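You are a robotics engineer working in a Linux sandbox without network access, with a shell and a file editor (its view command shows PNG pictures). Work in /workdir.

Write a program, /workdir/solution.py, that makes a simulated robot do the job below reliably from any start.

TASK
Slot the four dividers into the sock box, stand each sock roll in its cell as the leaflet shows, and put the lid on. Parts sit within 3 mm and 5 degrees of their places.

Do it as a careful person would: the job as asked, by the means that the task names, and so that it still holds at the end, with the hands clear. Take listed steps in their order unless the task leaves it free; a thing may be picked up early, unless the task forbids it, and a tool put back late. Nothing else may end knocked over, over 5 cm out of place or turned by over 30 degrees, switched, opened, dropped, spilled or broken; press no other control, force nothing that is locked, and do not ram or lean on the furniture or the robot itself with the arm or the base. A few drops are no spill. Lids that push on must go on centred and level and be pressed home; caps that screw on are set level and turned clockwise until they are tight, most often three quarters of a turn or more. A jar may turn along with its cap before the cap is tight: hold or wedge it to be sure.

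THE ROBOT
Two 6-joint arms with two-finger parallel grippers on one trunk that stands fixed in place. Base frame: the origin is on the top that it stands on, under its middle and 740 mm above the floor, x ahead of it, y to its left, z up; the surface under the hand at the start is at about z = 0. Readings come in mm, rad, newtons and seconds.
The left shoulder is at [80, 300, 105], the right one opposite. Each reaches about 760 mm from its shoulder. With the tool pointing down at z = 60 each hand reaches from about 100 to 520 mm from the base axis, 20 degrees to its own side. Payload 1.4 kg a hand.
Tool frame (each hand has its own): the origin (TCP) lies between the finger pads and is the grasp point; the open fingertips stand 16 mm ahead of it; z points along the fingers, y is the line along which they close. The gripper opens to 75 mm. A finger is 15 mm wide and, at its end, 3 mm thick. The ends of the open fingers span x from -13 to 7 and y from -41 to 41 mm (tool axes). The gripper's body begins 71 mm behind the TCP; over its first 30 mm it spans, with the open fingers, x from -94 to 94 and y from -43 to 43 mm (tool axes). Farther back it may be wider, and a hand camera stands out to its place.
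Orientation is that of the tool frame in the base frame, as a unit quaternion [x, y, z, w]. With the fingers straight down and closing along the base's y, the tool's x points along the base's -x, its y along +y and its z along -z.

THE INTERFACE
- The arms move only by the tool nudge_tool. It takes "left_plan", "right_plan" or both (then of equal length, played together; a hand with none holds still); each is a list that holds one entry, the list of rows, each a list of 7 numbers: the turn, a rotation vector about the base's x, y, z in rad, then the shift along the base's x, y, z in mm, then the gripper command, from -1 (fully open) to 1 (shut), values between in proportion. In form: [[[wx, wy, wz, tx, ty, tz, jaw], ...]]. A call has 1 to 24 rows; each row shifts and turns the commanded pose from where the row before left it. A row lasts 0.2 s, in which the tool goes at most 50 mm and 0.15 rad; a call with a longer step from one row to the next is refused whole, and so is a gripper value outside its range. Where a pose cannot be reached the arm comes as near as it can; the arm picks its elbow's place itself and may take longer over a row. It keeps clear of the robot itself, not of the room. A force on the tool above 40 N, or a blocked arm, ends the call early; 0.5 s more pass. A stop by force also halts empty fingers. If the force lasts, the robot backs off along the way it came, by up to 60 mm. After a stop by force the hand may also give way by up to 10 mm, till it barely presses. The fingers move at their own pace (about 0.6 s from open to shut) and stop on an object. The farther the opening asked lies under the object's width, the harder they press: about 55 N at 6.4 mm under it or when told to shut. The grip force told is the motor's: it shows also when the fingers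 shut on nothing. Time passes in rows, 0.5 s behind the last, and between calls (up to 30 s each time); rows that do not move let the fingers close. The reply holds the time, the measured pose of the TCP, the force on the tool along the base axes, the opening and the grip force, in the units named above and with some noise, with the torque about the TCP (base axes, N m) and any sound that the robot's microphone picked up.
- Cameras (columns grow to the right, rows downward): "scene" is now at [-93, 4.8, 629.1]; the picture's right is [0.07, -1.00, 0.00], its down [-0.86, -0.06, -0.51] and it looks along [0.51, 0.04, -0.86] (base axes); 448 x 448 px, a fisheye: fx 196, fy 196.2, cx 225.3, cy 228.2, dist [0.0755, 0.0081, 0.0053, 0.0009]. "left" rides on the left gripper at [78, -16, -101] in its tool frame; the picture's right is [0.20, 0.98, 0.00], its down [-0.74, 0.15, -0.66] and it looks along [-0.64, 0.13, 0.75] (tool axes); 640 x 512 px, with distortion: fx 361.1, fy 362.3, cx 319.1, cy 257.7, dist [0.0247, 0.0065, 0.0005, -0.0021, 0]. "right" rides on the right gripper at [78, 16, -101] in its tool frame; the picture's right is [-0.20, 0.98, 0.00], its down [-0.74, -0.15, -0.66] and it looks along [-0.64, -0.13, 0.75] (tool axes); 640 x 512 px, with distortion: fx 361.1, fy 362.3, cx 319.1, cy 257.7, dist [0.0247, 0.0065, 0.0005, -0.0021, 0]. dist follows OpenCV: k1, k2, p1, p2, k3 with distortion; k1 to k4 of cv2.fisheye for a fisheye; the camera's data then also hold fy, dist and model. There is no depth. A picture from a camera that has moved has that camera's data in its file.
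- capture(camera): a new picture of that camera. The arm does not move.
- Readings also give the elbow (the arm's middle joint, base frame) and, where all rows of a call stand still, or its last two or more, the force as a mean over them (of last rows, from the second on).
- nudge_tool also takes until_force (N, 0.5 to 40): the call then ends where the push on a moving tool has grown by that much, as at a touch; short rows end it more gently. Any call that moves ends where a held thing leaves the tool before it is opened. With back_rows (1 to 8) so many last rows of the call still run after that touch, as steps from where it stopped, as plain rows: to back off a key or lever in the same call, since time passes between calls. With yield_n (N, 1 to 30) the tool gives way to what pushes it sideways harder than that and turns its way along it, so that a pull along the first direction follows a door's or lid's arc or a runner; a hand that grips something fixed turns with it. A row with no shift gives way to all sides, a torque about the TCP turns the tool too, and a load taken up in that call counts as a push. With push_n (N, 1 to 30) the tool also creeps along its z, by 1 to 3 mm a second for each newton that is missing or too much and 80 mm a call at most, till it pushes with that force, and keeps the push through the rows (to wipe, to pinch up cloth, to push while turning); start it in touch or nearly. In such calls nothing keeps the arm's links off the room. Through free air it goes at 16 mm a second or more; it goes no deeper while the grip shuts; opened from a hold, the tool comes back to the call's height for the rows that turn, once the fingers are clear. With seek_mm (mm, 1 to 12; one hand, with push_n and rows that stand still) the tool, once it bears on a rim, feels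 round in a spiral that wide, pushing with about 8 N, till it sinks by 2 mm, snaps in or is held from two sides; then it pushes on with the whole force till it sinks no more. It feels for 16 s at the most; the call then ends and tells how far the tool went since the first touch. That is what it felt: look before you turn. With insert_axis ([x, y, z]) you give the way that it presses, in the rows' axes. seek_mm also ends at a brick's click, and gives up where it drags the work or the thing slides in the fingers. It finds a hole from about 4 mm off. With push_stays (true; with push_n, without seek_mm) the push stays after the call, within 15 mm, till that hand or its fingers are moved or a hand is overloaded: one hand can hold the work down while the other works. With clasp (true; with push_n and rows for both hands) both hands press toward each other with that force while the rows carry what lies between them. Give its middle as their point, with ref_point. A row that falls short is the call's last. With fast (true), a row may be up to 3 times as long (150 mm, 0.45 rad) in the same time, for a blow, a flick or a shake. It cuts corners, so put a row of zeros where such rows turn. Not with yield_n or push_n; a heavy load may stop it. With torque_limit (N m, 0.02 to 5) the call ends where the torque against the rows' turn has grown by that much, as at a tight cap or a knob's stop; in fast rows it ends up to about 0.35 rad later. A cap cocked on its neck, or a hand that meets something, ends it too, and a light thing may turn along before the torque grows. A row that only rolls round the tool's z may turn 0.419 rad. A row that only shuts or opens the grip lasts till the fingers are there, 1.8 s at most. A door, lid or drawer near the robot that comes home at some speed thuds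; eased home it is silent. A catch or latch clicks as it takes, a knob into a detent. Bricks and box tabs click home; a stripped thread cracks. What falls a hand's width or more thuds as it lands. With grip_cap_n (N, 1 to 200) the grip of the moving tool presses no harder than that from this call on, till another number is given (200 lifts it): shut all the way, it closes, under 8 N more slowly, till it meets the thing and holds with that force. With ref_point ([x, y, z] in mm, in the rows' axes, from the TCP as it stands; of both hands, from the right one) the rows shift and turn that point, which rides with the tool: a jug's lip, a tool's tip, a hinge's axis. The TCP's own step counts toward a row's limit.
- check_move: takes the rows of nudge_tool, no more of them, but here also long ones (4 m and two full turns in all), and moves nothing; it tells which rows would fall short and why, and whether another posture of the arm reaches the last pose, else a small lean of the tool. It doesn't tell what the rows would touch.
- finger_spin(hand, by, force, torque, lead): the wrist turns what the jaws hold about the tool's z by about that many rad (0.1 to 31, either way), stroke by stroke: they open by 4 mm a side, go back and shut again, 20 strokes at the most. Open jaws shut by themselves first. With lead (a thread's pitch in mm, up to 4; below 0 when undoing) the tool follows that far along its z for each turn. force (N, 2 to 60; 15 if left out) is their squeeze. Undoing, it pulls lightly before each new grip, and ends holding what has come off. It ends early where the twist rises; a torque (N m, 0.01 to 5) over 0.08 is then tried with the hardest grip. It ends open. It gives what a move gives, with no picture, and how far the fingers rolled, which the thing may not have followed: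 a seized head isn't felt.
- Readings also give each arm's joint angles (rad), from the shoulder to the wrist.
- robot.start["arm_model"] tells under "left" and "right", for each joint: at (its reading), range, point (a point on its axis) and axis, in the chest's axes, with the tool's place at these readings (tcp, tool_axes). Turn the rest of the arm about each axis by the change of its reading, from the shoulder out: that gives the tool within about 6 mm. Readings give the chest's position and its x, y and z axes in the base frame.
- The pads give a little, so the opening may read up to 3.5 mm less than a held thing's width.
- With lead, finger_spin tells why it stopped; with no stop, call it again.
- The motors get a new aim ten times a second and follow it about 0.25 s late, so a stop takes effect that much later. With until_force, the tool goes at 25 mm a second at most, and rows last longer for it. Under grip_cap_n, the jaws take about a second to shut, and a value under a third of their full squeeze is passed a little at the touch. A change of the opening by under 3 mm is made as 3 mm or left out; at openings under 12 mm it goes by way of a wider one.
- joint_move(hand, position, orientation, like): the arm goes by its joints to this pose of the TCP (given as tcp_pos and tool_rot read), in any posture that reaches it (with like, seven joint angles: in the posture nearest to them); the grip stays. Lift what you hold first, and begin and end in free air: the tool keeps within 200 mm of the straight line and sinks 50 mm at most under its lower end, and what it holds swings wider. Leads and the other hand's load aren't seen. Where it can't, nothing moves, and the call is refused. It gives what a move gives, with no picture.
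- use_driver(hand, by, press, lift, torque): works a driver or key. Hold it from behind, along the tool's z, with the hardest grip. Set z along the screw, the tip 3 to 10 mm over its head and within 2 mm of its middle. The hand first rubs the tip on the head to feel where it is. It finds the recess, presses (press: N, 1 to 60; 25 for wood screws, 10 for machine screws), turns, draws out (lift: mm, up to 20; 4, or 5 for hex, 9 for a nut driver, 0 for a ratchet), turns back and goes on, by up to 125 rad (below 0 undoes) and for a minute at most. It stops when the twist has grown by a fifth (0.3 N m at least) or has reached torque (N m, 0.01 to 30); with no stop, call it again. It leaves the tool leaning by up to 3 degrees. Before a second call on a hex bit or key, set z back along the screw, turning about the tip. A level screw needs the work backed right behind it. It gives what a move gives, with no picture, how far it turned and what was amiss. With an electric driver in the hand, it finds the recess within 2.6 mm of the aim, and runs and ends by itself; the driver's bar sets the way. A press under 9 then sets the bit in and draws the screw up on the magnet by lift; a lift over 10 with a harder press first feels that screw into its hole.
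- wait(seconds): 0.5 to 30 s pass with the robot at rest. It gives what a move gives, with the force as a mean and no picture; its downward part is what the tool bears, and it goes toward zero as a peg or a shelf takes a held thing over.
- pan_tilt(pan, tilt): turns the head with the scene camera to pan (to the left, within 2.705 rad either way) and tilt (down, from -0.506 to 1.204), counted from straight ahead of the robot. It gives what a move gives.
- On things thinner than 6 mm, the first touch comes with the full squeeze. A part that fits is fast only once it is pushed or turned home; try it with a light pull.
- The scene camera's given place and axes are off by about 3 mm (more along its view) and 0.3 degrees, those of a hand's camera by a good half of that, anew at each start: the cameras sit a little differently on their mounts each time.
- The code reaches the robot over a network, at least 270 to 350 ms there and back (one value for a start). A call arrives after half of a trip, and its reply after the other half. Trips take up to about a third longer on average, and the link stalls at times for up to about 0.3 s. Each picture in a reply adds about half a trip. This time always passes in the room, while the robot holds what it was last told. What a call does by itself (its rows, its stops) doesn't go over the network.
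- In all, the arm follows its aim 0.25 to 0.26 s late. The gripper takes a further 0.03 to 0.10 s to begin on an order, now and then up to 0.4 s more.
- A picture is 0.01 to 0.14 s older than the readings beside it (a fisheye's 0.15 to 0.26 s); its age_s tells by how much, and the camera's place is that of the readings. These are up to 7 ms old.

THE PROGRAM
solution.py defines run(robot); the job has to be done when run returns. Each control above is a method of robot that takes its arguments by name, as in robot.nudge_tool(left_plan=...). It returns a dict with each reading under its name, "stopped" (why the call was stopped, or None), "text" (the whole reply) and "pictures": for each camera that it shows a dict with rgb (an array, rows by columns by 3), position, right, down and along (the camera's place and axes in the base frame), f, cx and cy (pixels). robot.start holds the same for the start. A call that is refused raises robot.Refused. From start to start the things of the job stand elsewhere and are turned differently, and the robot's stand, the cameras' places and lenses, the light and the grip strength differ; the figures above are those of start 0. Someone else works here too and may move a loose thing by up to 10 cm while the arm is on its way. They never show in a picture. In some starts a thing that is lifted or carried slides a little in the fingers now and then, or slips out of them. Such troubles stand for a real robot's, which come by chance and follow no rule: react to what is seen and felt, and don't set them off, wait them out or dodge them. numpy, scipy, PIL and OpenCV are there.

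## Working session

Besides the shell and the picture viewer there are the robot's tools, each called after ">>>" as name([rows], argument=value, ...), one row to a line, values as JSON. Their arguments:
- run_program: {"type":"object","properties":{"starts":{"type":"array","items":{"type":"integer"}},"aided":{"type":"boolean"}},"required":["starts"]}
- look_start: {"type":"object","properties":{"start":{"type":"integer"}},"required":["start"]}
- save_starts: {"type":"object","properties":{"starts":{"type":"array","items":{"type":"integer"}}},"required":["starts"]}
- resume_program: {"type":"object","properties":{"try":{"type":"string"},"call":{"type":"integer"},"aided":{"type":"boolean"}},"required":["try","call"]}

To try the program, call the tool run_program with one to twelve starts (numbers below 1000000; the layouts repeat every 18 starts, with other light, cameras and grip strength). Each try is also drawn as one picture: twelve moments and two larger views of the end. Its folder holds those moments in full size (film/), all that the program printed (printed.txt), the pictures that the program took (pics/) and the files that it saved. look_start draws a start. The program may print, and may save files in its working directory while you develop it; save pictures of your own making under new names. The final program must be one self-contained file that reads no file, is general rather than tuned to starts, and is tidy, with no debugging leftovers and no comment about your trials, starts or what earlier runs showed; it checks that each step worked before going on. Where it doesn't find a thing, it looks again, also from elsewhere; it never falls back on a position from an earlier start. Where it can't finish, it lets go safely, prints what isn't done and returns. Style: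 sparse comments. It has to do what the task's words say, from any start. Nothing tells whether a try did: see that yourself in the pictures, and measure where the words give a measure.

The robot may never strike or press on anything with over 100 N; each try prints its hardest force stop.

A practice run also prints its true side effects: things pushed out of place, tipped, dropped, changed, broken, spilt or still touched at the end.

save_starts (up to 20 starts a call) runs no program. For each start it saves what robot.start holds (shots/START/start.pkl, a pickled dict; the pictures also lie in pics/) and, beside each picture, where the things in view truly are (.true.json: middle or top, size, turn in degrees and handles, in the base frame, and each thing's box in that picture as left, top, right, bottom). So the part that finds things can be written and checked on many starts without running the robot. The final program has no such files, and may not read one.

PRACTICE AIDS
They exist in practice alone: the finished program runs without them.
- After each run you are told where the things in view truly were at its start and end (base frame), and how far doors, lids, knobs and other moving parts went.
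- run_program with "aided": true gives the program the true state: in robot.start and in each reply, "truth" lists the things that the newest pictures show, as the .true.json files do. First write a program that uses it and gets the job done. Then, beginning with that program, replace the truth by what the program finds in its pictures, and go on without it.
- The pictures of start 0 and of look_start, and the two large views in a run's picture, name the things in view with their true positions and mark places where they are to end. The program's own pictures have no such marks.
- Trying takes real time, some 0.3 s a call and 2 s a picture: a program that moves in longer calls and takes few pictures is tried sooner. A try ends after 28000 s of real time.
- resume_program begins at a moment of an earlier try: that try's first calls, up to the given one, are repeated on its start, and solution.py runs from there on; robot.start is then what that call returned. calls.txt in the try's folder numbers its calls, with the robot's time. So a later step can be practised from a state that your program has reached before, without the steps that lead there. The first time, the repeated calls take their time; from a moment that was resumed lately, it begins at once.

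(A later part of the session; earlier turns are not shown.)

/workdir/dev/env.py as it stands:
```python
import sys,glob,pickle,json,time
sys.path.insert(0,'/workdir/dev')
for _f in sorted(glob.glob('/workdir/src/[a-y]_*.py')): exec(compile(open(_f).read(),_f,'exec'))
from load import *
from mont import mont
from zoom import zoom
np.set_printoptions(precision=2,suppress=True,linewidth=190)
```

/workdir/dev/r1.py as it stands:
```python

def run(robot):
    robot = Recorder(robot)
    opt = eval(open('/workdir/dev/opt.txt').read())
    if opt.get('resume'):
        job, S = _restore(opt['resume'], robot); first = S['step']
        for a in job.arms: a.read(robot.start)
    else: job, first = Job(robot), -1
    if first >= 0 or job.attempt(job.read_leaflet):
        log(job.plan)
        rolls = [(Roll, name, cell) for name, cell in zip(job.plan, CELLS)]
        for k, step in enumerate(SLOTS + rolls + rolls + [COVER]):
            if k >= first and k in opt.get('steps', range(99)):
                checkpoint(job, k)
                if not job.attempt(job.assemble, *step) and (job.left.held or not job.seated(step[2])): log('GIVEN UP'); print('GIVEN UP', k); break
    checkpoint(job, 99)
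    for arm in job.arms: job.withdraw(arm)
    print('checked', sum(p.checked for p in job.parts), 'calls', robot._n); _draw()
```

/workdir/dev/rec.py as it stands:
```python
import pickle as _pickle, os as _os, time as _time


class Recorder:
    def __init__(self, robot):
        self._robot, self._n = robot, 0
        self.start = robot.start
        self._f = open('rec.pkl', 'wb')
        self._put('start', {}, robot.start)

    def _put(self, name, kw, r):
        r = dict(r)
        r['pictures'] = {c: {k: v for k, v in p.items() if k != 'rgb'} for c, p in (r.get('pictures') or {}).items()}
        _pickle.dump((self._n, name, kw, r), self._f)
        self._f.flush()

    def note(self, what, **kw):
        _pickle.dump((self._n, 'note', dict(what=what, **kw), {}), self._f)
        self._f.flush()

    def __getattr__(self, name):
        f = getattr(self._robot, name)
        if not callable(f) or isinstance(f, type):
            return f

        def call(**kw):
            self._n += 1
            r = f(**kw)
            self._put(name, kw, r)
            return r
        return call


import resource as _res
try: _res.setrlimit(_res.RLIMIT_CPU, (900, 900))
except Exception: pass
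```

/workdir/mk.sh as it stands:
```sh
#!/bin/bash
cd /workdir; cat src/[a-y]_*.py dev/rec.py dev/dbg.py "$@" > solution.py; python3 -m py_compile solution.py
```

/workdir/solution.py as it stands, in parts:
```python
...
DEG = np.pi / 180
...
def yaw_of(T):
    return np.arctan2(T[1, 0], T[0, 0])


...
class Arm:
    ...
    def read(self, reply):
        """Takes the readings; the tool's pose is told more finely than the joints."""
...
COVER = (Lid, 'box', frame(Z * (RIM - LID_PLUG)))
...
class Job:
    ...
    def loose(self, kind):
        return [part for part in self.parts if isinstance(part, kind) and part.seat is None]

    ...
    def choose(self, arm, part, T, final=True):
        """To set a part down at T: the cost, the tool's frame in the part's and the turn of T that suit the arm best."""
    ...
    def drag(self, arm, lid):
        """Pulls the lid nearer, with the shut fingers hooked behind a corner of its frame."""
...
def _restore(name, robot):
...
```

```bash
cd /workdir && echo "{'resume':'/workdir/runs/034_start88/cp_667.pkl'}" > dev/opt.txt && ./mk.sh dev/r1.py && cat dev/fakeall.sh && python3 -c "import ast;ast.parse(open('solution.py').read())" && cat > dev/t78.py <<'E'
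exec(open('/workdir/dev/off.py').read())
job,S=_restore('runs/034_start88/cp_667.pkl',None)
arm=job.left; lid=job.loose(Lid)[0]
for n in ('travel','grip','follow','settle','glide','rise'): setattr(arm,n,lambda *a,**k:None)
job.travel=lambda *a:None; arm.sink=lambda *a:0; job.park=lambda a:None
for k in range(4):
    t=time.time(); job.drag(arm,lid); print(lid.T[:3,3],yaw_of(lid.T)/DEG,np.linalg.norm(lid.T[:3,3]-arm.kin.base),time.time()-t)
    c=job.choose(arm,lid,job.box@COVER[2]); print(c[0])
    if c[1] is not None: break
E
python3 dev/t78.py
```

```text
#!/bin/bash
export OMP_NUM_THREADS=1 OPENBLAS_NUM_THREADS=1; cd /workdir
printf '%s\n' "$@" | xargs -P2 -I{} sh -c 'python3 dev/fake.py {} > /tmp/f{}.txt 2>&1'
for k in "$@"; do echo "$k: $(grep -c 'release.*in box' /tmp/f$k.txt) in box, $(grep -c 'on table' /tmp/f$k.txt) on table; $(grep -v FAKE /tmp/f$k.txt | grep . | tail -2 | tr '\n' ' ' | cut -c1-160)"; grep TROUBLE /tmp/fake$k/log.txt | head -4 | cut -c1-200; done
[683.96 280.52   0.  ] 52.43392863458732 624.260441356168 0.40764307975769043
42.18536070895973
```

>>> resume_program(try="034_start88", call=667, aided=true)

```text
start 88: the program ran to its end; ended at 1515 s after 84 calls; force stops 0; side effects: none; picture: runs/035_start88/film.png
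truly, at the start (base frame, mm): long divider middle [532.0, 444.0, 32.0], turned -135.0 degrees; short divider middle [484.0, 492.0, 32.0], turned -135.0 degrees; long divider middle [613.0, 428.0, 24.0], turned -119.0 degrees; short divider middle [508.0, 468.0, 32.0], turned -135.0 degrees; black sock roll middle [108.0, 87.0, 32.0], turned -92.0 degrees; grey sock roll middle [-61.0, -71.0, 32.0], turned -18.0 degrees; white sock roll middle [288.0, -30.0, 32.0], turned 155.0 degrees; blue sock roll middle [364.0, -90.0, 32.0], turned -143.0 degrees; green sock roll middle [221.0, -79.0, 32.0], turned 65.0 degrees; teal sock roll middle [201.0, -198.0, 32.0], turned 18.0 degrees; red sock roll middle [565.0, 136.0, 32.0], turned -159.0 degrees; yellow sock roll middle [20.0, 169.0, 32.0], turned 74.0 degrees; pink sock roll middle [123.0, -160.0, 32.0], turned 179.0 degrees; sock box lid middle [783.0, 250.0, 18.0], turned -20.0 degrees; leaflet middle [498.0, -181.0, 133.0], turned -134.0 degrees; sock box middle [357.0, 180.0, 40.0], turned -135.0 degrees
truly, at the end (base frame, mm): long divider middle [384.0, 155.0, 30.0], turned -135.0 degrees; short divider middle [327.0, 150.0, 30.0], turned 135.0 degrees; long divider middle [331.0, 207.0, 30.0], turned -135.0 degrees; short divider middle [388.0, 212.0, 30.0], turned 135.0 degrees; black sock roll middle [471.0, 190.0, 38.0], turned 14.0 degrees; grey sock roll middle [410.0, 128.0, 38.0], turned 177.0 degrees; white sock roll middle [347.0, 64.0, 38.0], turned -159.0 degrees; blue sock roll middle [419.0, 241.0, 38.0], turned -83.0 degrees; green sock roll middle [358.0, 181.0, 38.0], turned 125.0 degrees; teal sock roll middle [295.0, 117.0, 38.0], turned 18.0 degrees; red sock roll middle [368.0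, 294.0, 38.0], turned -159.0 degrees; yellow sock roll middle [305.0, 232.0, 38.0], turned 104.0 degrees; pink sock roll middle [242.0, 169.0, 38.0], turned -151.0 degrees; sock box lid middle [357.0, 180.0, 92.0], turned -135.0 degrees
checked 14 calls 84
```

```bash
cd /workdir && echo "{}" > dev/opt.txt && ./mk.sh dev/r1.py && dev/fakeall.sh 7 16; rm -rf runs/00* runs/01[0-9]_* ; df -h . | tail -1
```

```text
7: 14 in box, 1 on table; checked 14 calls 511 done 7 time 894 cpu 52 
16: 13 in box, 1 on table; checked 13 calls 763 done 16 time 1390 cpu 89 
TROUBLE 529 Trouble('the box lid is not where it was') attempt:1541/assemble:1506/pick_lid:1431/locate:1199
TROUBLE 575 Trouble('the box lid is not where it was') attempt:1541/assemble:1506/pick_lid:1431/locate:1199
TROUBLE 621 Trouble('the box lid is not where it was') attempt:1541/assemble:1506/pick_lid:1431/locate:1199
TROUBLE 667 Trouble('the box lid is not where it was') attempt:1541/assemble:1506/pick_lid:1431/locate:1199
/dev/vda        252G  5.9G   76G   8% /
```

>>> run_program(starts=[72,73,75,76,78,79,80,81,82,83,84,85], aided=true)

```text
start 72: the program ran to its end; ended at 1416 s after 716 calls; force stops 0; side effects: none; picture: runs/036_start72/film.png
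truly, at the start (base frame, mm): long divider middle [343.0, 561.0, 24.0], turned -97.0 degrees; short divider middle [194.0, 590.0, 32.0], turned -90.0 degrees; long divider middle [308.0, 587.0, 32.0], turned -90.0 degrees; short divider middle [228.0, 590.0, 32.0], turned -90.0 degrees; black sock roll middle [381.0, -106.0, 32.0], turned 164.0 degrees; grey sock roll middle [108.0, -95.0, 32.0], turned -12.0 degrees; white sock roll middle [511.0, 271.0, 32.0], turned 48.0 degrees; blue sock roll middle [340.0, 82.0, 32.0], turned 107.0 degrees; green sock roll middle [481.0, 101.0, 32.0], turned -173.0 degrees; teal sock roll middle [128.0, 141.0, 32.0], turned 153.0 degrees; red sock roll middle [331.0, -13.0, 32.0], turned 38.0 degrees; yellow sock roll middle [529.0, -90.0, 32.0], turned 135.0 degrees; pink sock roll middle [442.0, -182.0, 32.0], turned -91.0 degrees; sock box lid middle [552.0, 682.0, 18.0], turned -12.0 degrees; sock box middle [325.0, 280.0, 40.0], turned -90.0 degrees; leaflet middle [670.0, 206.0, 133.0], turned -92.0 degrees
truly, at the end (base frame, mm): long divider middle [289.0, 280.0, 30.0], turned 90.0 degrees; short divider middle [325.0, 236.0, 30.0], turned 180.0 degrees; long divider middle [363.0, 280.0, 30.0], turned -90.0 degrees; short divider middle [326.0, 324.0, 30.0], turned -180.0 degrees; black sock roll middle [399.0, 368.0, 38.0], turned -120.0 degrees; grey sock roll middle [400.0, 280.0, 38.0], turned 78.0 degrees; white sock roll middle [399.0, 190.0, 38.0], turned 3.0 degrees; blue sock roll middle [325.0, 367.0, 38.0], turned -133.0 degrees; green sock roll middle [325.0, 279.0, 38.0], turned -144.0 degrees; teal sock roll middle [326.0, 192.0, 38.0], turned 138.0 degrees; red sock roll middle [252.0, 368.0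, 38.0], turned 113.0 degrees; yellow sock roll middle [252.0, 281.0, 38.0], turned -149.0 degrees; pink sock roll middle [251.0, 192.0, 38.0], turned 16.0 degrees; sock box lid middle [325.0, 279.0, 92.0], turned -90.0 degrees
Setback: the blue roll is not where it was
checked 14 calls 716

start 73: the program ran to its end; ended at 1651 s after 782 calls; force stops 0; side effects: none; picture: runs/036_start73/film.png
truly, at the start (base frame, mm): long divider middle [324.0, 433.0, 24.0], turned -89.0 degrees; short divider middle [194.0, 390.0, 32.0], turned -90.0 degrees; long divider middle [296.0, 390.0, 32.0], turned -90.0 degrees; short divider middle [228.0, 390.0, 32.0], turned -90.0 degrees; black sock roll middle [116.0, -93.0, 32.0], turned 47.0 degrees; grey sock roll middle [119.0, 73.0, 32.0], turned 40.0 degrees; white sock roll middle [563.0, -268.0, 32.0], turned 83.0 degrees; green sock roll middle [276.0, -404.0, 32.0], turned 30.0 degrees; teal sock roll middle [507.0, 100.0, 32.0], turned 170.0 degrees; red sock roll middle [455.0, -216.0, 32.0], turned -162.0 degrees; yellow sock roll middle [357.0, -210.0, 32.0], turned 72.0 degrees; pink sock roll middle [349.0, -117.0, 32.0], turned -59.0 degrees; sock box lid middle [481.0, 429.0, 18.0], turned -91.0 degrees; sock box middle [325.0, 80.0, 40.0], turned -90.0 degrees; leaflet middle [678.0, 22.0, 133.0], turned -90.0 degrees
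truly, at the end (base frame, mm): long divider middle [288.0, 81.0, 30.0], turned 90.0 degrees; short divider middle [326.0, 125.0, 30.0], turned 180.0 degrees; long divider middle [362.0, 81.0, 30.0], turned 90.0 degrees; short divider middle [325.0, 36.0, 30.0], turned 180.0 degrees; black sock roll middle [399.0, 169.0, 38.0], turned -163.0 degrees; grey sock roll middle [400.0, 81.0, 38.0], turned 100.0 degrees; white sock roll middle [400.0, -8.0, 38.0], turned -142.0 degrees; blue sock roll middle [325.0, 169.0, 38.0], turned 84.0 degrees; green sock roll middle [325.0, 79.0, 38.0], turned -61.0 degrees; teal sock roll middle [325.0, -9.0, 38.0], turned 154.0 degrees; red sock roll middle [251.0, 168.0, 38.0], turned -41.0 degrees; yellow sock roll middle [252.0, 81.0, 38.0], turned 132.0 degrees; pink sock roll middle [251.0, -9.0, 38.0], turned 0.0 degrees; sock box lid middle [325.0, 80.0, 92.0], turned -90.0 degrees
checked 14 calls 782

start 75: the program ran to its end; ended at 2311 s after 1135 calls; force stops 5, the hardest at 44 N; side effects: none; picture: runs/036_start75/film.png
truly, at the start (base frame, mm): long divider middle [169.0, 473.0, 24.0], turned -90.0 degrees; short divider middle [194.0, 490.0, 32.0], turned -90.0 degrees; long divider middle [347.0, 468.0, 24.0], turned -99.0 degrees; short divider middle [228.0, 490.0, 32.0], turned -90.0 degrees; black sock roll middle [142.0, -233.0, 32.0], turned 60.0 degrees; grey sock roll middle [340.0, -40.0, 32.0], turned -101.0 degrees; white sock roll middle [313.0, -194.0, 32.0], turned 42.0 degrees; blue sock roll middle [100.0, -55.0, 32.0], turned 4.0 degrees; green sock roll middle [467.0, -193.0, 32.0], turned 29.0 degrees; teal sock roll middle [432.0, -93.0, 32.0], turned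 108.0 degrees; red sock roll middle [275.0, -359.0, 32.0], turned -62.0 degrees; yellow sock roll middle [143.0, 26.0, 32.0], turned -142.0 degrees; pink sock roll middle [249.0, -66.0, 32.0], turned 58.0 degrees; sock box lid middle [568.0, 528.0, 18.0], turned -112.0 degrees; sock box middle [325.0, 180.0, 40.0], turned -90.0 degrees; leaflet middle [659.0, 101.0, 133.0], turned -89.0 degrees
truly, at the end (base frame, mm): long divider middle [285.0, 177.0, 30.0], turned 89.0 degrees; short divider middle [322.0, 133.0, 30.0], turned 179.0 degrees; long divider middle [359.0, 177.0, 30.0], turned 89.0 degrees; short divider middle [323.0, 221.0, 30.0], turned 179.0 degrees; black sock roll middle [397.0, 264.0, 38.0], turned -136.0 degrees; grey sock roll middle [396.0, 175.0, 38.0], turned -57.0 degrees; white sock roll middle [396.0, 88.0, 38.0], turned 116.0 degrees; blue sock roll middle [323.0, 265.0, 38.0], turned 33.0 degrees; green sock roll middle [322.0, 176.0, 38.0], turned 122.0 degrees; teal sock roll middle [321.0, 90.0, 38.0], turned 108.0 degrees; red sock roll middle [250.0, 266.0, 38.0], turned -153.0 degrees; yellow sock roll middle [248.0, 178.0, 38.0], turned -66.0 degrees; pink sock roll middle [248.0, 89.0, 38.0], turned 103.0 degrees; sock box lid middle [323.0, 177.0, 92.0], turned -91.0 degrees
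Setback: the green roll does not go into its place
Setback: left arm stopped: stopped in row 5 (left hand): the force on the tool passed its limit at 40 N (the readings are from after the stop); the commanded pose is now the measured one
Setback: left arm stopped: stopped in row 2 (left hand): the force on the tool passed its limit at 42 N (the readings are from after the stop); the commanded pose is now the measured one
Setback: left arm stopped: stopped in row 2 (left hand): the force on the tool passed its limit at 44 N (the readings are from after the stop); the commanded pose is now the measured one
Setback: left arm stopped: stopped in row 3 (left hand): the force on the tool passed its limit at 41 N (the readings are from after the stop); the commanded pose is now the measured one
Setback: left arm stopped: stopped in row 4 (left hand): the force on the tool passed its limit at 40 N (the readings are from after the stop); the commanded pose is now the measured one
checked 14 calls 1135

start 76: the program ran to its end; ended at 1300 s after 648 calls; force stops 0; side effects: none; picture: runs/036_start76/film.png
truly, at the start (base frame, mm): long divider middle [351.0, 619.0, 24.0], turned -94.0 degrees; short divider middle [194.0, 590.0, 32.0], turned -90.0 degrees; long divider middle [316.0, 610.0, 24.0], turned -88.0 degrees; short divider middle [228.0, 590.0, 32.0], turned -90.0 degrees; black sock roll middle [95.0, -62.0, 32.0], turned 21.0 degrees; grey sock roll middle [527.0, -201.0, 32.0], turned 95.0 degrees; white sock roll middle [313.0, -228.0, 32.0], turned 100.0 degrees; blue sock roll middle [132.0, 126.0, 32.0], turned -169.0 degrees; green sock roll middle [363.0, 11.0, 32.0], turned 179.0 degrees; teal sock roll middle [526.0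, -89.0, 32.0], turned 45.0 degrees; red sock roll middle [494.0, 232.0, 32.0], turned -177.0 degrees; yellow sock roll middle [199.0, -17.0, 32.0], turned -94.0 degrees; pink sock roll middle [290.0, 53.0, 32.0], turned -39.0 degrees; sock box lid middle [550.0, 676.0, 18.0], turned -71.0 degrees; sock box middle [325.0, 280.0, 40.0], turned -90.0 degrees; leaflet middle [654.0, 217.0, 133.0], turned -88.0 degrees
truly, at the end (base frame, mm): long divider middle [363.0, 281.0, 30.0], turned 90.0 degrees; short divider middle [326.0, 237.0, 30.0], turned -180.0 degrees; long divider middle [289.0, 281.0, 30.0], turned -90.0 degrees; short divider middle [326.0, 325.0, 30.0], turned 180.0 degrees; black sock roll middle [398.0, 367.0, 38.0], turned 156.0 degrees; grey sock roll middle [400.0, 281.0, 38.0], turned -70.0 degrees; white sock roll middle [401.0, 191.0, 38.0], turned 144.0 degrees; blue sock roll middle [325.0, 369.0, 38.0], turned -79.0 degrees; green sock roll middle [326.0, 281.0, 38.0], turned -136.0 degrees; teal sock roll middle [325.0, 191.0, 38.0], turned 30.0 degrees; red sock roll middle [251.0, 367.0, 38.0], turned -162.0 degrees; yellow sock roll middle [251.0, 281.0, 38.0], turned -34.0 degrees; pink sock roll middle [252.0, 192.0, 38.0], turned -8.0 degrees; sock box lid middle [326.0, 279.0, 92.0], turned -90.0 degrees
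checked 14 calls 648

start 78: the program ran to its end; ended at 785 s after 385 calls; force stops 0; side effects: none; picture: runs/036_start78/film.png
truly, at the start (base frame, mm): long divider middle [169.0, 593.0, 24.0], turned -90.0 degrees; short divider middle [194.0, 590.0, 32.0], turned -90.0 degrees; long divider middle [351.0, 567.0, 24.0], turned -95.0 degrees; short divider middle [228.0, 590.0, 32.0], turned -90.0 degrees; black sock roll middle [94.0, -31.0, 32.0], turned 74.0 degrees; grey sock roll middle [463.0, 20.0, 32.0], turned -165.0 degrees; white sock roll middle [477.0, -101.0, 32.0], turned -155.0 degrees; blue sock roll middle [160.0, 319.0, 32.0], turned 46.0 degrees; green sock roll middle [516.0, -214.0, 32.0], turned 62.0 degrees; teal sock roll middle [120.0, 193.0, 32.0], turned -118.0 degrees; red sock roll middle [343.0, -145.0, 32.0], turned -45.0 degrees; yellow sock roll middle [240.0, -54.0, 32.0], turned 172.0 degrees; pink sock roll middle [497.0, 97.0, 32.0], turned -160.0 degrees; sock box lid middle [592.0, 621.0, 18.0], turned -176.0 degrees; sock box middle [325.0, 280.0, 40.0], turned -90.0 degrees; leaflet middle [647.0, 192.0, 133.0], turned -88.0 degrees
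truly, at the end (base frame, mm): long divider middle [288.0, 280.0, 30.0], turned 90.0 degrees; short divider middle [325.0, 236.0, 30.0], turned 180.0 degrees; long divider middle [362.0, 280.0, 30.0], turned 90.0 degrees; short divider middle [325.0, 325.0, 30.0], turned -180.0 degrees; black sock roll middle [397.0, 367.0, 38.0], turned -94.0 degrees; grey sock roll middle [399.0, 279.0, 38.0], turned -134.0 degrees; white sock roll middle [400.0, 191.0, 38.0], turned -140.0 degrees; blue sock roll middle [160.0, 319.0, 32.0], turned 46.0 degrees; green sock roll middle [516.0, -214.0, 32.0], turned 62.0 degrees; teal sock roll middle [120.0, 193.0, 32.0], turned -118.0 degrees; red sock roll middle [343.0, -145.0, 32.0], turned -45.0 degrees; yellow sock roll middle [240.0, -54.0, 32.0], turned 172.0 degrees; pink sock roll middle [497.0, 97.0, 32.0], turned -160.0 degrees; sock box lid middle [592.0, 621.0, 18.0], turned -176.0 degrees
Setback: the black roll is not where it was
Setback: no grasp on the blue roll
Setback: no grasp on the blue roll
Setback: no grasp on the blue roll
Setback: no grasp on the blue roll
Setback: no grasp on the blue roll
Setback: no grasp on the blue roll
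GIVEN UP 7
checked 7 calls 385

start 79: the program ran to its end; ended at 1212 s after 659 calls; force stops 0; side effects: none; picture: runs/036_start79/film.png
truly, at the start (base frame, mm): long divider middle [262.0, 590.0, 32.0], turned -90.0 degrees; short divider middle [194.0, 590.0, 32.0], turned -90.0 degrees; long divider middle [309.0, 568.0, 32.0], turned -90.0 degrees; short divider middle [228.0, 590.0, 32.0], turned -90.0 degrees; black sock roll middle [413.0, 71.0, 32.0], turned 122.0 degrees; grey sock roll middle [378.0, -121.0, 32.0], turned -1.0 degrees; white sock roll middle [265.0, 67.0, 32.0], turned 8.0 degrees; blue sock roll middle [106.0, -84.0, 32.0], turned -15.0 degrees; green sock roll middle [272.0, -56.0, 32.0], turned 121.0 degrees; teal sock roll middle [119.0, 194.0, 32.0], turned -18.0 degrees; red sock roll middle [479.0, -24.0, 32.0], turned -8.0 degrees; yellow sock roll middle [86.0, 106.0, 32.0], turned 29.0 degrees; pink sock roll middle [491.0, 173.0, 32.0], turned 84.0 degrees; sock box lid middle [522.0, 713.0, 18.0], turned 158.0 degrees; sock box middle [325.0, 280.0, 40.0], turned -90.0 degrees; leaflet middle [674.0, 220.0, 133.0], turned -90.0 degrees
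truly, at the end (base frame, mm): long divider middle [289.0, 281.0, 30.0], turned -90.0 degrees; short divider middle [326.0, 237.0, 30.0], turned -180.0 degrees; long divider middle [363.0, 281.0, 30.0], turned 90.0 degrees; short divider middle [326.0, 325.0, 30.0], turned -180.0 degrees; black sock roll middle [398.0, 369.0, 38.0], turned -118.0 degrees; grey sock roll middle [399.0, 279.0, 38.0], turned 59.0 degrees; white sock roll middle [400.0, 193.0, 38.0], turned 24.0 degrees; blue sock roll middle [325.0, 368.0, 38.0], turned 103.0 degrees; green sock roll middle [326.0, 279.0, 38.0], turned -179.0 degrees; teal sock roll middle [325.0, 192.0, 38.0], turned 42.0 degrees; red sock roll middle [252.0, 368.0, 38.0], turned 52.0 degrees; yellow sock roll middle [251.0, 280.0, 38.0], turned 103.0 degrees; pink sock roll middle [253.0, 192.0, 38.0], turned 84.0 degrees; sock box lid middle [325.0, 280.0, 92.0], turned 90.0 degrees
checked 14 calls 659

start 80: the program ran to its end; ended at 1568 s after 781 calls; force stops 0; side effects: none; picture: runs/036_start80/film.png
truly, at the start (base frame, mm): long divider middle [338.0, 477.0, 24.0], turned -84.0 degrees; short divider middle [194.0, 490.0, 32.0], turned -90.0 degrees; long divider middle [296.0, 490.0, 32.0], turned -90.0 degrees; short divider middle [228.0, 490.0, 32.0], turned -90.0 degrees; black sock roll middle [336.0, -89.0, 32.0], turned 112.0 degrees; grey sock roll middle [95.0, -78.0, 32.0], turned 36.0 degrees; white sock roll middle [442.0, -179.0, 32.0], turned -41.0 degrees; blue sock roll middle [357.0, -320.0, 32.0], turned -75.0 degrees; green sock roll middle [345.0, -240.0, 32.0], turned 34.0 degrees; teal sock roll middle [515.0, 141.0, 32.0], turned 160.0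 degrees; red sock roll middle [515.0, -17.0, 32.0], turned -106.0 degrees; yellow sock roll middle [306.0, -9.0, 32.0], turned -104.0 degrees; pink sock roll middle [143.0, 84.0, 32.0], turned 154.0 degrees; sock box lid middle [550.0, 552.0, 18.0], turned 140.0 degrees; sock box middle [325.0, 180.0, 40.0], turned -90.0 degrees; leaflet middle [675.0, 129.0, 133.0], turned -91.0 degrees
truly, at the end (base frame, mm): long divider middle [289.0, 181.0, 30.0], turned 90.0 degrees; short divider middle [326.0, 137.0, 30.0], turned -180.0 degrees; long divider middle [363.0, 181.0, 30.0], turned 90.0 degrees; short divider middle [326.0, 225.0, 30.0], turned -180.0 degrees; black sock roll middle [399.0, 268.0, 38.0], turned -172.0 degrees; grey sock roll middle [400.0, 179.0, 38.0], turned 98.0 degrees; white sock roll middle [400.0, 92.0, 38.0], turned -11.0 degrees; blue sock roll middle [325.0, 268.0, 38.0], turned 105.0 degrees; green sock roll middle [325.0, 179.0, 38.0], turned 153.0 degrees; teal sock roll middle [325.0, 93.0, 38.0], turned 146.0 degrees; red sock roll middle [250.0, 268.0, 38.0], turned -77.0 degrees; yellow sock roll middle [251.0, 181.0, 38.0], turned -59.0 degrees; pink sock roll middle [253.0, 92.0, 38.0], turned -86.0 degrees; sock box lid middle [325.0, 180.0, 92.0], turned 90.0 degrees
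Setback: the grey roll is not where it was
checked 14 calls 781

start 81: the program ran to its end; ended at 1300 s after 685 calls; force stops 0; side effects: none; picture: runs/036_start81/film.png
truly, at the start (base frame, mm): long divider middle [157.0, 593.0, 24.0], turned -84.0 degrees; short divider middle [194.0, 590.0, 32.0], turned -90.0 degrees; long divider middle [296.0, 589.0, 32.0], turned -90.0 degrees; short divider middle [228.0, 590.0, 32.0], turned -90.0 degrees; black sock roll middle [338.0, -117.0, 32.0], turned 106.0 degrees; grey sock roll middle [256.0, -130.0, 32.0], turned -34.0 degrees; white sock roll middle [483.0, -50.0, 32.0], turned -110.0 degrees; blue sock roll middle [191.0, -43.0, 32.0], turned 16.0 degrees; green sock roll middle [391.0, -8.0, 32.0], turned -48.0 degrees; teal sock roll middle [347.0, 85.0, 32.0], turned 108.0 degrees; red sock roll middle [167.0, 89.0, 32.0], turned -54.0 degrees; yellow sock roll middle [370.0, -226.0, 32.0], turned 24.0 degrees; pink sock roll middle [504.0, 179.0, 32.0], turned -148.0 degrees; sock box lid middle [459.0, 595.0, 18.0], turned -83.0 degrees; sock box middle [325.0, 280.0, 40.0], turned -90.0 degrees; leaflet middle [675.0, 159.0, 133.0], turned -88.0 degrees
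truly, at the end (base frame, mm): long divider middle [289.0, 280.0, 30.0], turned -90.0 degrees; short divider middle [326.0, 237.0, 30.0], turned -180.0 degrees; long divider middle [363.0, 281.0, 30.0], turned -90.0 degrees; short divider middle [326.0, 325.0, 30.0], turned 180.0 degrees; black sock roll middle [399.0, 367.0, 38.0], turned 179.0 degrees; grey sock roll middle [401.0, 280.0, 38.0], turned 26.0 degrees; white sock roll middle [400.0, 191.0, 38.0], turned -81.0 degrees; blue sock roll middle [326.0, 367.0, 38.0], turned 135.0 degrees; green sock roll middle [325.0, 279.0, 38.0], turned -3.0 degrees; teal sock roll middle [325.0, 192.0, 38.0], turned 123.0 degrees; red sock roll middle [252.0, 368.0, 38.0], turned -24.0 degrees; yellow sock roll middle [251.0, 280.0, 38.0], turned -170.0 degrees; pink sock roll middle [253.0, 191.0, 38.0], turned -147.0 degrees; sock box lid middle [325.0, 280.0, 92.0], turned -90.0 degrees
Setback: the black roll is not where it was
Setback: left arm stopped: stopped in row 5 (left hand): the held thing left the tool; the commanded pose is now the measured one
checked 14 calls 685

start 82: the program ran to its end; ended at 1360 s after 707 calls; force stops 0; side effects: none; picture: runs/036_start82/film.png
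truly, at the start (base frame, mm): long divider middle [330.0, 601.0, 24.0], turned -84.0 degrees; short divider middle [194.0, 590.0, 32.0], turned -90.0 degrees; long divider middle [296.0, 590.0, 32.0], turned -90.0 degrees; short divider middle [228.0, 590.0, 32.0], turned -90.0 degrees; black sock roll middle [172.0, 91.0, 32.0], turned 50.0 degrees; grey sock roll middle [272.0, -90.0, 32.0], turned 95.0 degrees; white sock roll middle [435.0, -2.0, 32.0], turned 104.0 degrees; blue sock roll middle [200.0, -3.0, 32.0], turned -44.0 degrees; green sock roll middle [348.0, -252.0, 32.0], turned 132.0 degrees; teal sock roll middle [332.0, 36.0, 32.0], turned 160.0 degrees; red sock roll middle [497.0, 181.0, 32.0], turned -23.0 degrees; yellow sock roll middle [474.0, -131.0, 32.0], turned -42.0 degrees; pink sock roll middle [63.0, -155.0, 32.0], turned 103.0 degrees; sock box lid middle [536.0, 694.0, 18.0], turned 162.0 degrees; sock box middle [325.0, 280.0, 40.0], turned -90.0 degrees; leaflet middle [675.0, 229.0, 133.0], turned -88.0 degrees
truly, at the end (base frame, mm): long divider middle [289.0, 281.0, 30.0], turned 90.0 degrees; short divider middle [325.0, 236.0, 30.0], turned 180.0 degrees; long divider middle [363.0, 281.0, 30.0], turned 90.0 degrees; short divider middle [326.0, 325.0, 30.0], turned 180.0 degrees; black sock roll middle [399.0, 369.0, 38.0], turned 170.0 degrees; grey sock roll middle [401.0, 281.0, 38.0], turned 155.0 degrees; white sock roll middle [400.0, 192.0, 38.0], turned 136.0 degrees; blue sock roll middle [326.0, 368.0, 38.0], turned 61.0 degrees; green sock roll middle [325.0, 279.0, 38.0], turned -107.0 degrees; teal sock roll middle [325.0, 192.0, 38.0], turned 160.0 degrees; red sock roll middle [251.0, 367.0, 38.0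], turned 7.0 degrees; yellow sock roll middle [251.0, 279.0, 38.0], turned 93.0 degrees; pink sock roll middle [251.0, 191.0, 38.0], turned 177.0 degrees; sock box lid middle [326.0, 279.0, 92.0], turned 90.0 degrees
Setback: the long divider does not go into its place
Setback: the yellow roll is not where it was
checked 14 calls 707

start 83: the program ran to its end; ended at 1111 s after 555 calls; force stops 0; side effects: none; picture: runs/036_start83/film.png
truly, at the start (base frame, mm): long divider middle [346.0, 539.0, 24.0], turned -84.0 degrees; short divider middle [194.0, 540.0, 32.0], turned -90.0 degrees; long divider middle [296.0, 540.0, 32.0], turned -90.0 degrees; short divider middle [228.0, 540.0, 32.0], turned -90.0 degrees; black sock roll middle [185.0, 2.0, 32.0], turned 30.0 degrees; grey sock roll middle [143.0, 143.0, 32.0], turned 52.0 degrees; white sock roll middle [492.0, 205.0, 32.0], turned 101.0 degrees; blue sock roll middle [276.0, 24.0, 32.0], turned -54.0 degrees; green sock roll middle [426.0, -205.0, 32.0], turned 54.0 degrees; teal sock roll middle [264.0, -136.0, 32.0], turned 127.0 degrees; red sock roll middle [127.0, -218.0, 32.0], turned -57.0 degrees; yellow sock roll middle [86.0, -90.0, 32.0], turned -78.0 degrees; pink sock roll middle [425.0, -120.0, 32.0], turned 94.0 degrees; sock box lid middle [524.0, 545.0, 18.0], turned 85.0 degrees; sock box middle [325.0, 230.0, 40.0], turned -90.0 degrees; leaflet middle [659.0, 146.0, 133.0], turned -90.0 degrees
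truly, at the end (base frame, mm): long divider middle [288.0, 230.0, 30.0], turned 90.0 degrees; short divider middle [325.0, 185.0, 30.0], turned 180.0 degrees; long divider middle [362.0, 229.0, 30.0], turned 90.0 degrees; short divider middle [326.0, 274.0, 30.0], turned 180.0 degrees; black sock roll middle [398.0, 317.0, 38.0], turned 120.0 degrees; grey sock roll middle [400.0, 229.0, 38.0], turned 81.0 degrees; white sock roll middle [400.0, 142.0, 38.0], turned 71.0 degrees; blue sock roll middle [325.0, 317.0, 38.0], turned -54.0 degrees; green sock roll middle [325.0, 229.0, 38.0], turned 158.0 degrees; teal sock roll middle [326.0, 141.0, 38.0], turned 143.0 degrees; red sock roll middle [127.0, -218.0, 32.0], turned -57.0 degrees; yellow sock roll middle [86.0, -90.0, 32.0], turned -78.0 degrees; pink sock roll middle [425.0, -120.0, 32.0], turned 94.0 degrees; sock box lid middle [524.0, 545.0, 18.0], turned 85.0 degrees
Setback: no grasp on the red roll
Setback: no grasp on the red roll
Setback: no grasp on the red roll
Setback: no grasp on the red roll
Setback: no grasp on the red roll
Setback: no grasp on the red roll
GIVEN UP 10
checked 10 calls 555

start 84: the program ran to its end; ended at 1509 s after 740 calls; force stops 0; side effects: none; picture: runs/036_start84/film.png
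truly, at the start (base frame, mm): long divider middle [262.0, 490.0, 32.0], turned -90.0 degrees; short divider middle [194.0, 490.0, 32.0], turned -90.0 degrees; long divider middle [157.0, 491.0, 24.0], turned -92.0 degrees; short divider middle [228.0, 490.0, 32.0], turned -90.0 degrees; black sock roll middle [293.0, -5.0, 32.0], turned 154.0 degrees; grey sock roll middle [362.0, -195.0, 32.0], turned -162.0 degrees; white sock roll middle [464.0, 2.0, 32.0], turned 94.0 degrees; blue sock roll middle [386.0, -300.0, 32.0], turned -34.0 degrees; green sock roll middle [521.0, -259.0, 32.0], turned -139.0 degrees; teal sock roll middle [246.0, -116.0, 32.0], turned 81.0 degrees; red sock roll middle [498.0, 267.0, 32.0], turned 111.0 degrees; yellow sock roll middle [329.0, -96.0, 32.0], turned -103.0 degrees; pink sock roll middle [494.0, -117.0, 32.0], turned -122.0 degrees; sock box lid middle [590.0, 507.0, 18.0], turned 84.0 degrees; sock box middle [325.0, 180.0, 40.0], turned -90.0 degrees; leaflet middle [674.0, 120.0, 133.0], turned -90.0 degrees
truly, at the end (base frame, mm): long divider middle [289.0, 180.0, 30.0], turned 90.0 degrees; short divider middle [326.0, 137.0, 30.0], turned 180.0 degrees; long divider middle [363.0, 180.0, 30.0], turned 90.0 degrees; short divider middle [326.0, 224.0, 30.0], turned 180.0 degrees; black sock roll middle [400.0, 268.0, 38.0], turned -86.0 degrees; grey sock roll middle [400.0, 180.0, 38.0], turned -101.0 degrees; white sock roll middle [401.0, 91.0, 38.0], turned 124.0 degrees; blue sock roll middle [325.0, 267.0, 38.0], turned 68.0 degrees; green sock roll middle [325.0, 180.0, 38.0], turned 27.0 degrees; teal sock roll middle [326.0, 90.0, 38.0], turned 97.0 degrees; red sock roll middle [252.0, 268.0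, 38.0], turned 126.0 degrees; yellow sock roll middle [252.0, 180.0, 38.0], turned -42.0 degrees; pink sock roll middle [253.0, 93.0, 38.0], turned 74.0 degrees; sock box lid middle [325.0, 180.0, 92.0], turned 90.0 degrees
Setback: the blue roll is not where it was
checked 14 calls 740

start 85: the program ran to its end; ended at 1324 s after 681 calls; force stops 0; side effects: none; picture: runs/036_start85/film.png
truly, at the start (base frame, mm): long divider middle [138.0, 542.0, 24.0], turned -95.0 degrees; short divider middle [194.0, 590.0, 32.0], turned -90.0 degrees; long divider middle [334.0, 623.0, 24.0], turned -84.0 degrees; short divider middle [228.0, 590.0, 32.0], turned -90.0 degrees; black sock roll middle [237.0, -58.0, 32.0], turned -150.0 degrees; grey sock roll middle [111.0, -71.0, 32.0], turned 86.0 degrees; white sock roll middle [446.0, 74.0, 32.0], turned -89.0 degrees; blue sock roll middle [360.0, -131.0, 32.0], turned 72.0 degrees; green sock roll middle [581.0, -108.0, 32.0], turned -8.0 degrees; teal sock roll middle [212.0, 85.0, 32.0], turned 91.0 degrees; red sock roll middle [492.0, 152.0, 32.0], turned 2.0 degrees; yellow sock roll middle [328.0, 50.0, 32.0], turned 86.0 degrees; pink sock roll middle [490.0, -241.0, 32.0], turned 104.0 degrees; sock box lid middle [578.0, 638.0, 18.0], turned -139.0 degrees; sock box middle [325.0, 280.0, 40.0], turned -90.0 degrees; leaflet middle [648.0, 196.0, 133.0], turned -91.0 degrees
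truly, at the end (base frame, mm): long divider middle [362.0, 281.0, 30.0], turned 90.0 degrees; short divider middle [325.0, 237.0, 30.0], turned 180.0 degrees; long divider middle [288.0, 281.0, 30.0], turned 90.0 degrees; short divider middle [325.0, 325.0, 30.0], turned -180.0 degrees; black sock roll middle [397.0, 368.0, 38.0], turned -60.0 degrees; grey sock roll middle [400.0, 280.0, 38.0], turned 161.0 degrees; white sock roll middle [400.0, 192.0, 38.0], turned -44.0 degrees; blue sock roll middle [326.0, 368.0, 38.0], turned 161.0 degrees; green sock roll middle [326.0, 279.0, 38.0], turned 76.0 degrees; teal sock roll middle [326.0, 192.0, 38.0], turned 106.0 degrees; red sock roll middle [252.0, 369.0, 38.0], turned 31.0 degrees; yellow sock roll middle [251.0, 281.0, 38.0], turned 130.0 degrees; pink sock roll middle [251.0, 191.0, 38.0], turned -121.0 degrees; sock box lid middle [325.0, 280.0, 92.0], turned -90.0 degrees
Setback: the green roll is not where it was
checked 14 calls 681
```

```bash
cd /workdir && awk '/step 7/{f=1} f' runs/036_start78/log.txt | cut -c1-170 | head -24; awk '/step 10/{f=1} f' runs/036_start83/log.txt | cut -c1-170 | head -24; for d in runs/02[2-9]* runs/03*; do s=${d##*start}; l=$((s%18)); if [ $l = 6 -o $l = 11 ]; then echo $d $l $(tail -1 $d/printed.txt); fi; done
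```

```text
CHECKPOINT call 361 step 7 cpu 26
     choose left blue roll [164.3 324.4   0. ] none
     choose left blue roll [120. 560.   0.] cost 39 [-0.8 -3.1 53.3] (yaw 75 lean 15) (yaw 45 lean 15) t 0.4
     choose left blue roll [164.3 324.4   0. ] none
     choose right blue roll [164.3 324.4   0. ] none
     choose left blue roll [120. 584.   0.] cost 39 [-0.8 -3.1 53.3] (yaw 75 lean 15) (yaw 45 lean 15) t 0.5
     choose left blue roll [164.3 324.4   0. ] none
     choose right blue roll [164.3 324.4   0. ] none
     choose left blue roll [192.  56.   0.] cost 39 [-1.2  2.1 53.8] (yaw -60 lean 5) (yaw -45 lean 5) t 0.4
     choose left blue roll [164.3 324.4   0. ] none
     choose right blue roll [164.3 324.4   0. ] none
     choose left blue roll [240.  56.   0.] cost 39 [-1.6  2.8 53.3] (yaw -60 lean 15) (yaw 45 lean 15) t 0.5
     choose left blue roll [164.3 324.4   0. ] none
     choose right blue roll [164.3 324.4   0. ] none
     choose left blue roll [168.  32.   0.] cost 39 [-0.8  3.1 53.3] (yaw -75 lean 15) (yaw 45 lean 15) t 0.6
     choose left blue roll [164.3 324.4   0. ] none
     choose right blue roll [164.3 324.4   0. ] none
     choose left blue roll [120.  32.   0.] cost 40 [ 0.   3.2 53.3] (yaw -90 lean 15) (yaw 45 lean 15) t 0.5
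     choose left blue roll [164.3 324.4   0. ] none
     choose right blue roll [164.3 324.4   0. ] none
TROUBLE 363 Trouble('no grasp on the blue roll') attempt:1541/assemble:1508/take:1221
     choose left blue roll [164.3 324.4   0. ] none
     choose left blue roll [120. 560.   0.] cost 40 [-0.6 -2.3 53.8] (yaw 75 lean 5) (yaw -45 lean 5) t 0.5
     choose left blue roll [164.3 324.4   0. ] none
CHECKPOINT call 520 step 10 cpu 29
     choose left red roll [ 128.3 -219.     0. ] none
     choose left red roll [192. -88.   0.] cost 47 [-0.9  3.5 53. ] (yaw -75 lean 20) (yaw 15 lean 20) t 0.5
     choose left red roll [ 128.3 -219.     0. ] cost 105 [ 4.5  2.6 59.2] (yaw -150 lean 55) (yaw -105 lean 55) t 0.5
     choose right red roll [ 128.3 -219.     0. ] cost 40 [-1.9 -0.5 54. ] (yaw 15 lean 0) (yaw 60 lean 0) t 0.3
     choose left red roll [168. -40.   0.] cost 47 [-0.9  3.5 53. ] (yaw -75 lean 20) (yaw 15 lean 20) t 0.5
     choose left red roll [ 128.3 -219.     0. ] cost 105 [ 4.5  2.6 59.2] (yaw -150 lean 55) (yaw -90 lean 55) t 0.5
     choose right red roll [ 128.3 -219.     0. ] cost 41 [-1.9 -0.5 54. ] (yaw 15 lean 0) (yaw 60 lean 0) t 0.3
     choose left red roll [144. -16.   0.] cost 47 [-0.9  3.5 53. ] (yaw -75 lean 20) (yaw 15 lean 20) t 0.4
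     choose left red roll [ 128.3 -219.     0. ] cost 105 [ 4.5  2.6 59.2] (yaw -150 lean 55) (yaw -105 lean 55) t 0.4
     choose right red roll [ 128.3 -219.     0. ] cost 40 [-1.9 -0.5 54. ] (yaw 15 lean 0) (yaw 75 lean 0) t 0.3
     choose left red roll [192. -16.   0.] cost 47 [-0.9  3.5 53. ] (yaw -75 lean 20) (yaw 15 lean 20) t 0.4
     choose left red roll [ 128.3 -219.     0. ] cost 106 [ 4.5  2.6 59.2] (yaw -150 lean 55) (yaw -75 lean 55) t 0.4
     choose right red roll [ 128.3 -219.     0. ] cost 41 [-1.9 -0.5 54. ] (yaw 15 lean 0) (yaw 60 lean 0) t 0.3
     choose left red roll [168.   8.   0.] cost 47 [-0.9  3.5 53. ] (yaw -75 lean 20) (yaw 15 lean 20) t 0.4
     choose left red roll [ 128.3 -219.     0. ] cost 107 [ 4.5  2.6 59.2] (yaw -150 lean 55) (yaw -90 lean 55) t 0.4
     choose right red roll [ 128.3 -219.     0. ] cost 41 [-1.9 -0.5 54. ] (yaw 15 lean 0) (yaw 75 lean 0) t 0.3
     choose left red roll [120.   8.   0.] cost 47 [-0.9  3.5 53. ] (yaw -75 lean 20) (yaw 15 lean 20) t 0.5
     choose left red roll [ 128.3 -219.     0. ] cost 106 [ 4.5  2.6 59.2] (yaw -150 lean 55) (yaw -105 lean 55) t 0.4
     choose right red roll [ 128.3 -219.     0. ] cost 41 [-1.9 -0.5 54. ] (yaw 15 lean 0) (yaw 75 lean 0) t 0.3
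525 right take:1211/relay:1306/calibrate:1149 box ok hits 275 share 0.98 strain  7.8 moved [ 5.5 -1.3 -2.1] tcp [228.3  66.9 204.2] w 75.0 rolls 3
527 right take:1211/relay:1306/calibrate:1149 box ok hits 326 share 0.94 strain  1.2 moved [-0.3 -0.6  2.2] tcp [315.9  29.3 188.6] w 75.0 rolls 3
529 right take:1211/relay:1306/calibrate:1149 box ok hits 305 share 0.95 strain  3.0 moved [ 1.4  1.  -3. ] tcp [169.8 122.8 184.4] w 75.0 rolls 3
     choose right red roll [ 128.3 -219.     0. ] cost 67 [-1.9 -0.5 54. ] (yaw 15 lean 0) (yaw 60 lean 0) t 0.3
runs/022_start42 6 checked 14 calls 761
runs/025_start47 11 checked 14 calls 618
runs/036_start78 6 checked 7 calls 385
runs/036_start83 11 checked 10 calls 555
```

```bash
cd /workdir && awk '/step 10/{f=1} f' runs/036_start83/log.txt | cut -c1-170 | sed -n 24,40p; ls runs/036_start83/dbg | grep trouble; grep -n "blue" runs/022_start42/log.txt | cut -c1-170 | head -30; grep -h "blue" runs/022_start42/pics/000_scene.true.json 2>/dev/null | head -c 300
```

```text
     choose right red roll [ 128.3 -219.     0. ] cost 67 [-1.9 -0.5 54. ] (yaw 15 lean 0) (yaw 60 lean 0) t 0.3
531 right take:1211/relay:1307/take:1217 box -- hits   0 share 0.00 strain  0.0 moved [-0.2  0.2  0.3] tcp [ 140.9 -215.4  113.6] w 75.0 rolls 3
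     choose right red roll [ 126.  -217.5    0. ] none
TROUBLE 531 Trouble('no grasp on the red roll') attempt:1541/assemble:1508/take:1211/relay:1307/take:1221
     choose left red roll [ 126.  -217.5    0. ] none
     choose left red roll [192. -88.   0.] cost 49 [-2.5  2.5 53. ] (yaw -45 lean 20) (yaw 15 lean 20) t 0.5
     choose left red roll [ 126.  -217.5    0. ] none
     choose right red roll [ 126.  -217.5    0. ] none
     choose left red roll [168. -40.   0.] cost 50 [ 2.5  2.5 53. ] (yaw -135 lean 20) (yaw 15 lean 20) t 0.4
     choose left red roll [ 126.  -217.5    0. ] none
     choose right red roll [ 126.  -217.5    0. ] none
     choose left red roll [144. -16.   0.] cost 49 [-0.9  3.5 53. ] (yaw -75 lean 20) (yaw 15 lean 20) t 0.4
     choose left red roll [ 126.  -217.5    0. ] none
     choose right red roll [ 126.  -217.5    0. ] none
     choose left red roll [192. -16.   0.] cost 49 [ 1.8  3.1 53. ] (yaw -120 lean 20) (yaw 15 lean 20) t 0.4
     choose left red roll [ 126.  -217.5    0. ] none
     choose right red roll [ 126.  -217.5    0. ] none
trouble_531.pkl_
trouble_537.pkl_
trouble_541.pkl_
trouble_545.pkl_
trouble_549.pkl_
trouble_553.pkl_
6:['black', 'grey', 'white', 'blue', 'green', 'teal', 'red', 'yellow', 'pink']
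257:     choose left blue roll [154.2 322.9   0. ] cost 88 [-1.4 -1.4 63. ] (yaw 45 lean 0) (yaw -30 lean 0) t 0.1
258:     choose left blue roll [154.2 322.9   0. ] cost 61 [-1.4 -1.4 63. ] (yaw 45 lean 0) (yaw -75 lean 0) t 0.1
259:     choose left blue roll [154.2 322.9   0. ] cost 61 [-1.4 -1.4 63. ] (yaw 45 lean 0) (yaw 105 lean 0) t 0.1
260:     choose left blue roll [154.2 322.9   0. ] cost 62 [-1.4 -1.4 63. ] (yaw 45 lean 0) (yaw -60 lean 0) t 0.1
261:     choose right blue roll [154.2 322.9   0. ] none
262:     choose right blue roll [154.2 322.9   0. ] none
263:     choose right blue roll [154.2 322.9   0. ] none
264:     choose left blue roll [154.2 322.9   0. ] cost 61 [-1.4 -1.4 63. ] (yaw 45 lean 0) (yaw -75 lean 0) t 0.1
275:     choose left blue roll [120.  56.   0.] cost 39 [-0.6  2.3 53.8] (yaw -75 lean 5) (yaw -45 lean 5) t 0.2
287:CHECK 433 blue roll False [-0.2  1.4  0. ] [0. 0. 0.]
297:CHECK 459 blue roll True [0.7 1.  0. ] [0. 0. 0.]
432:CHECK 698 blue roll True [0.5 1.2 0. ] [0. 0. 0.]
```

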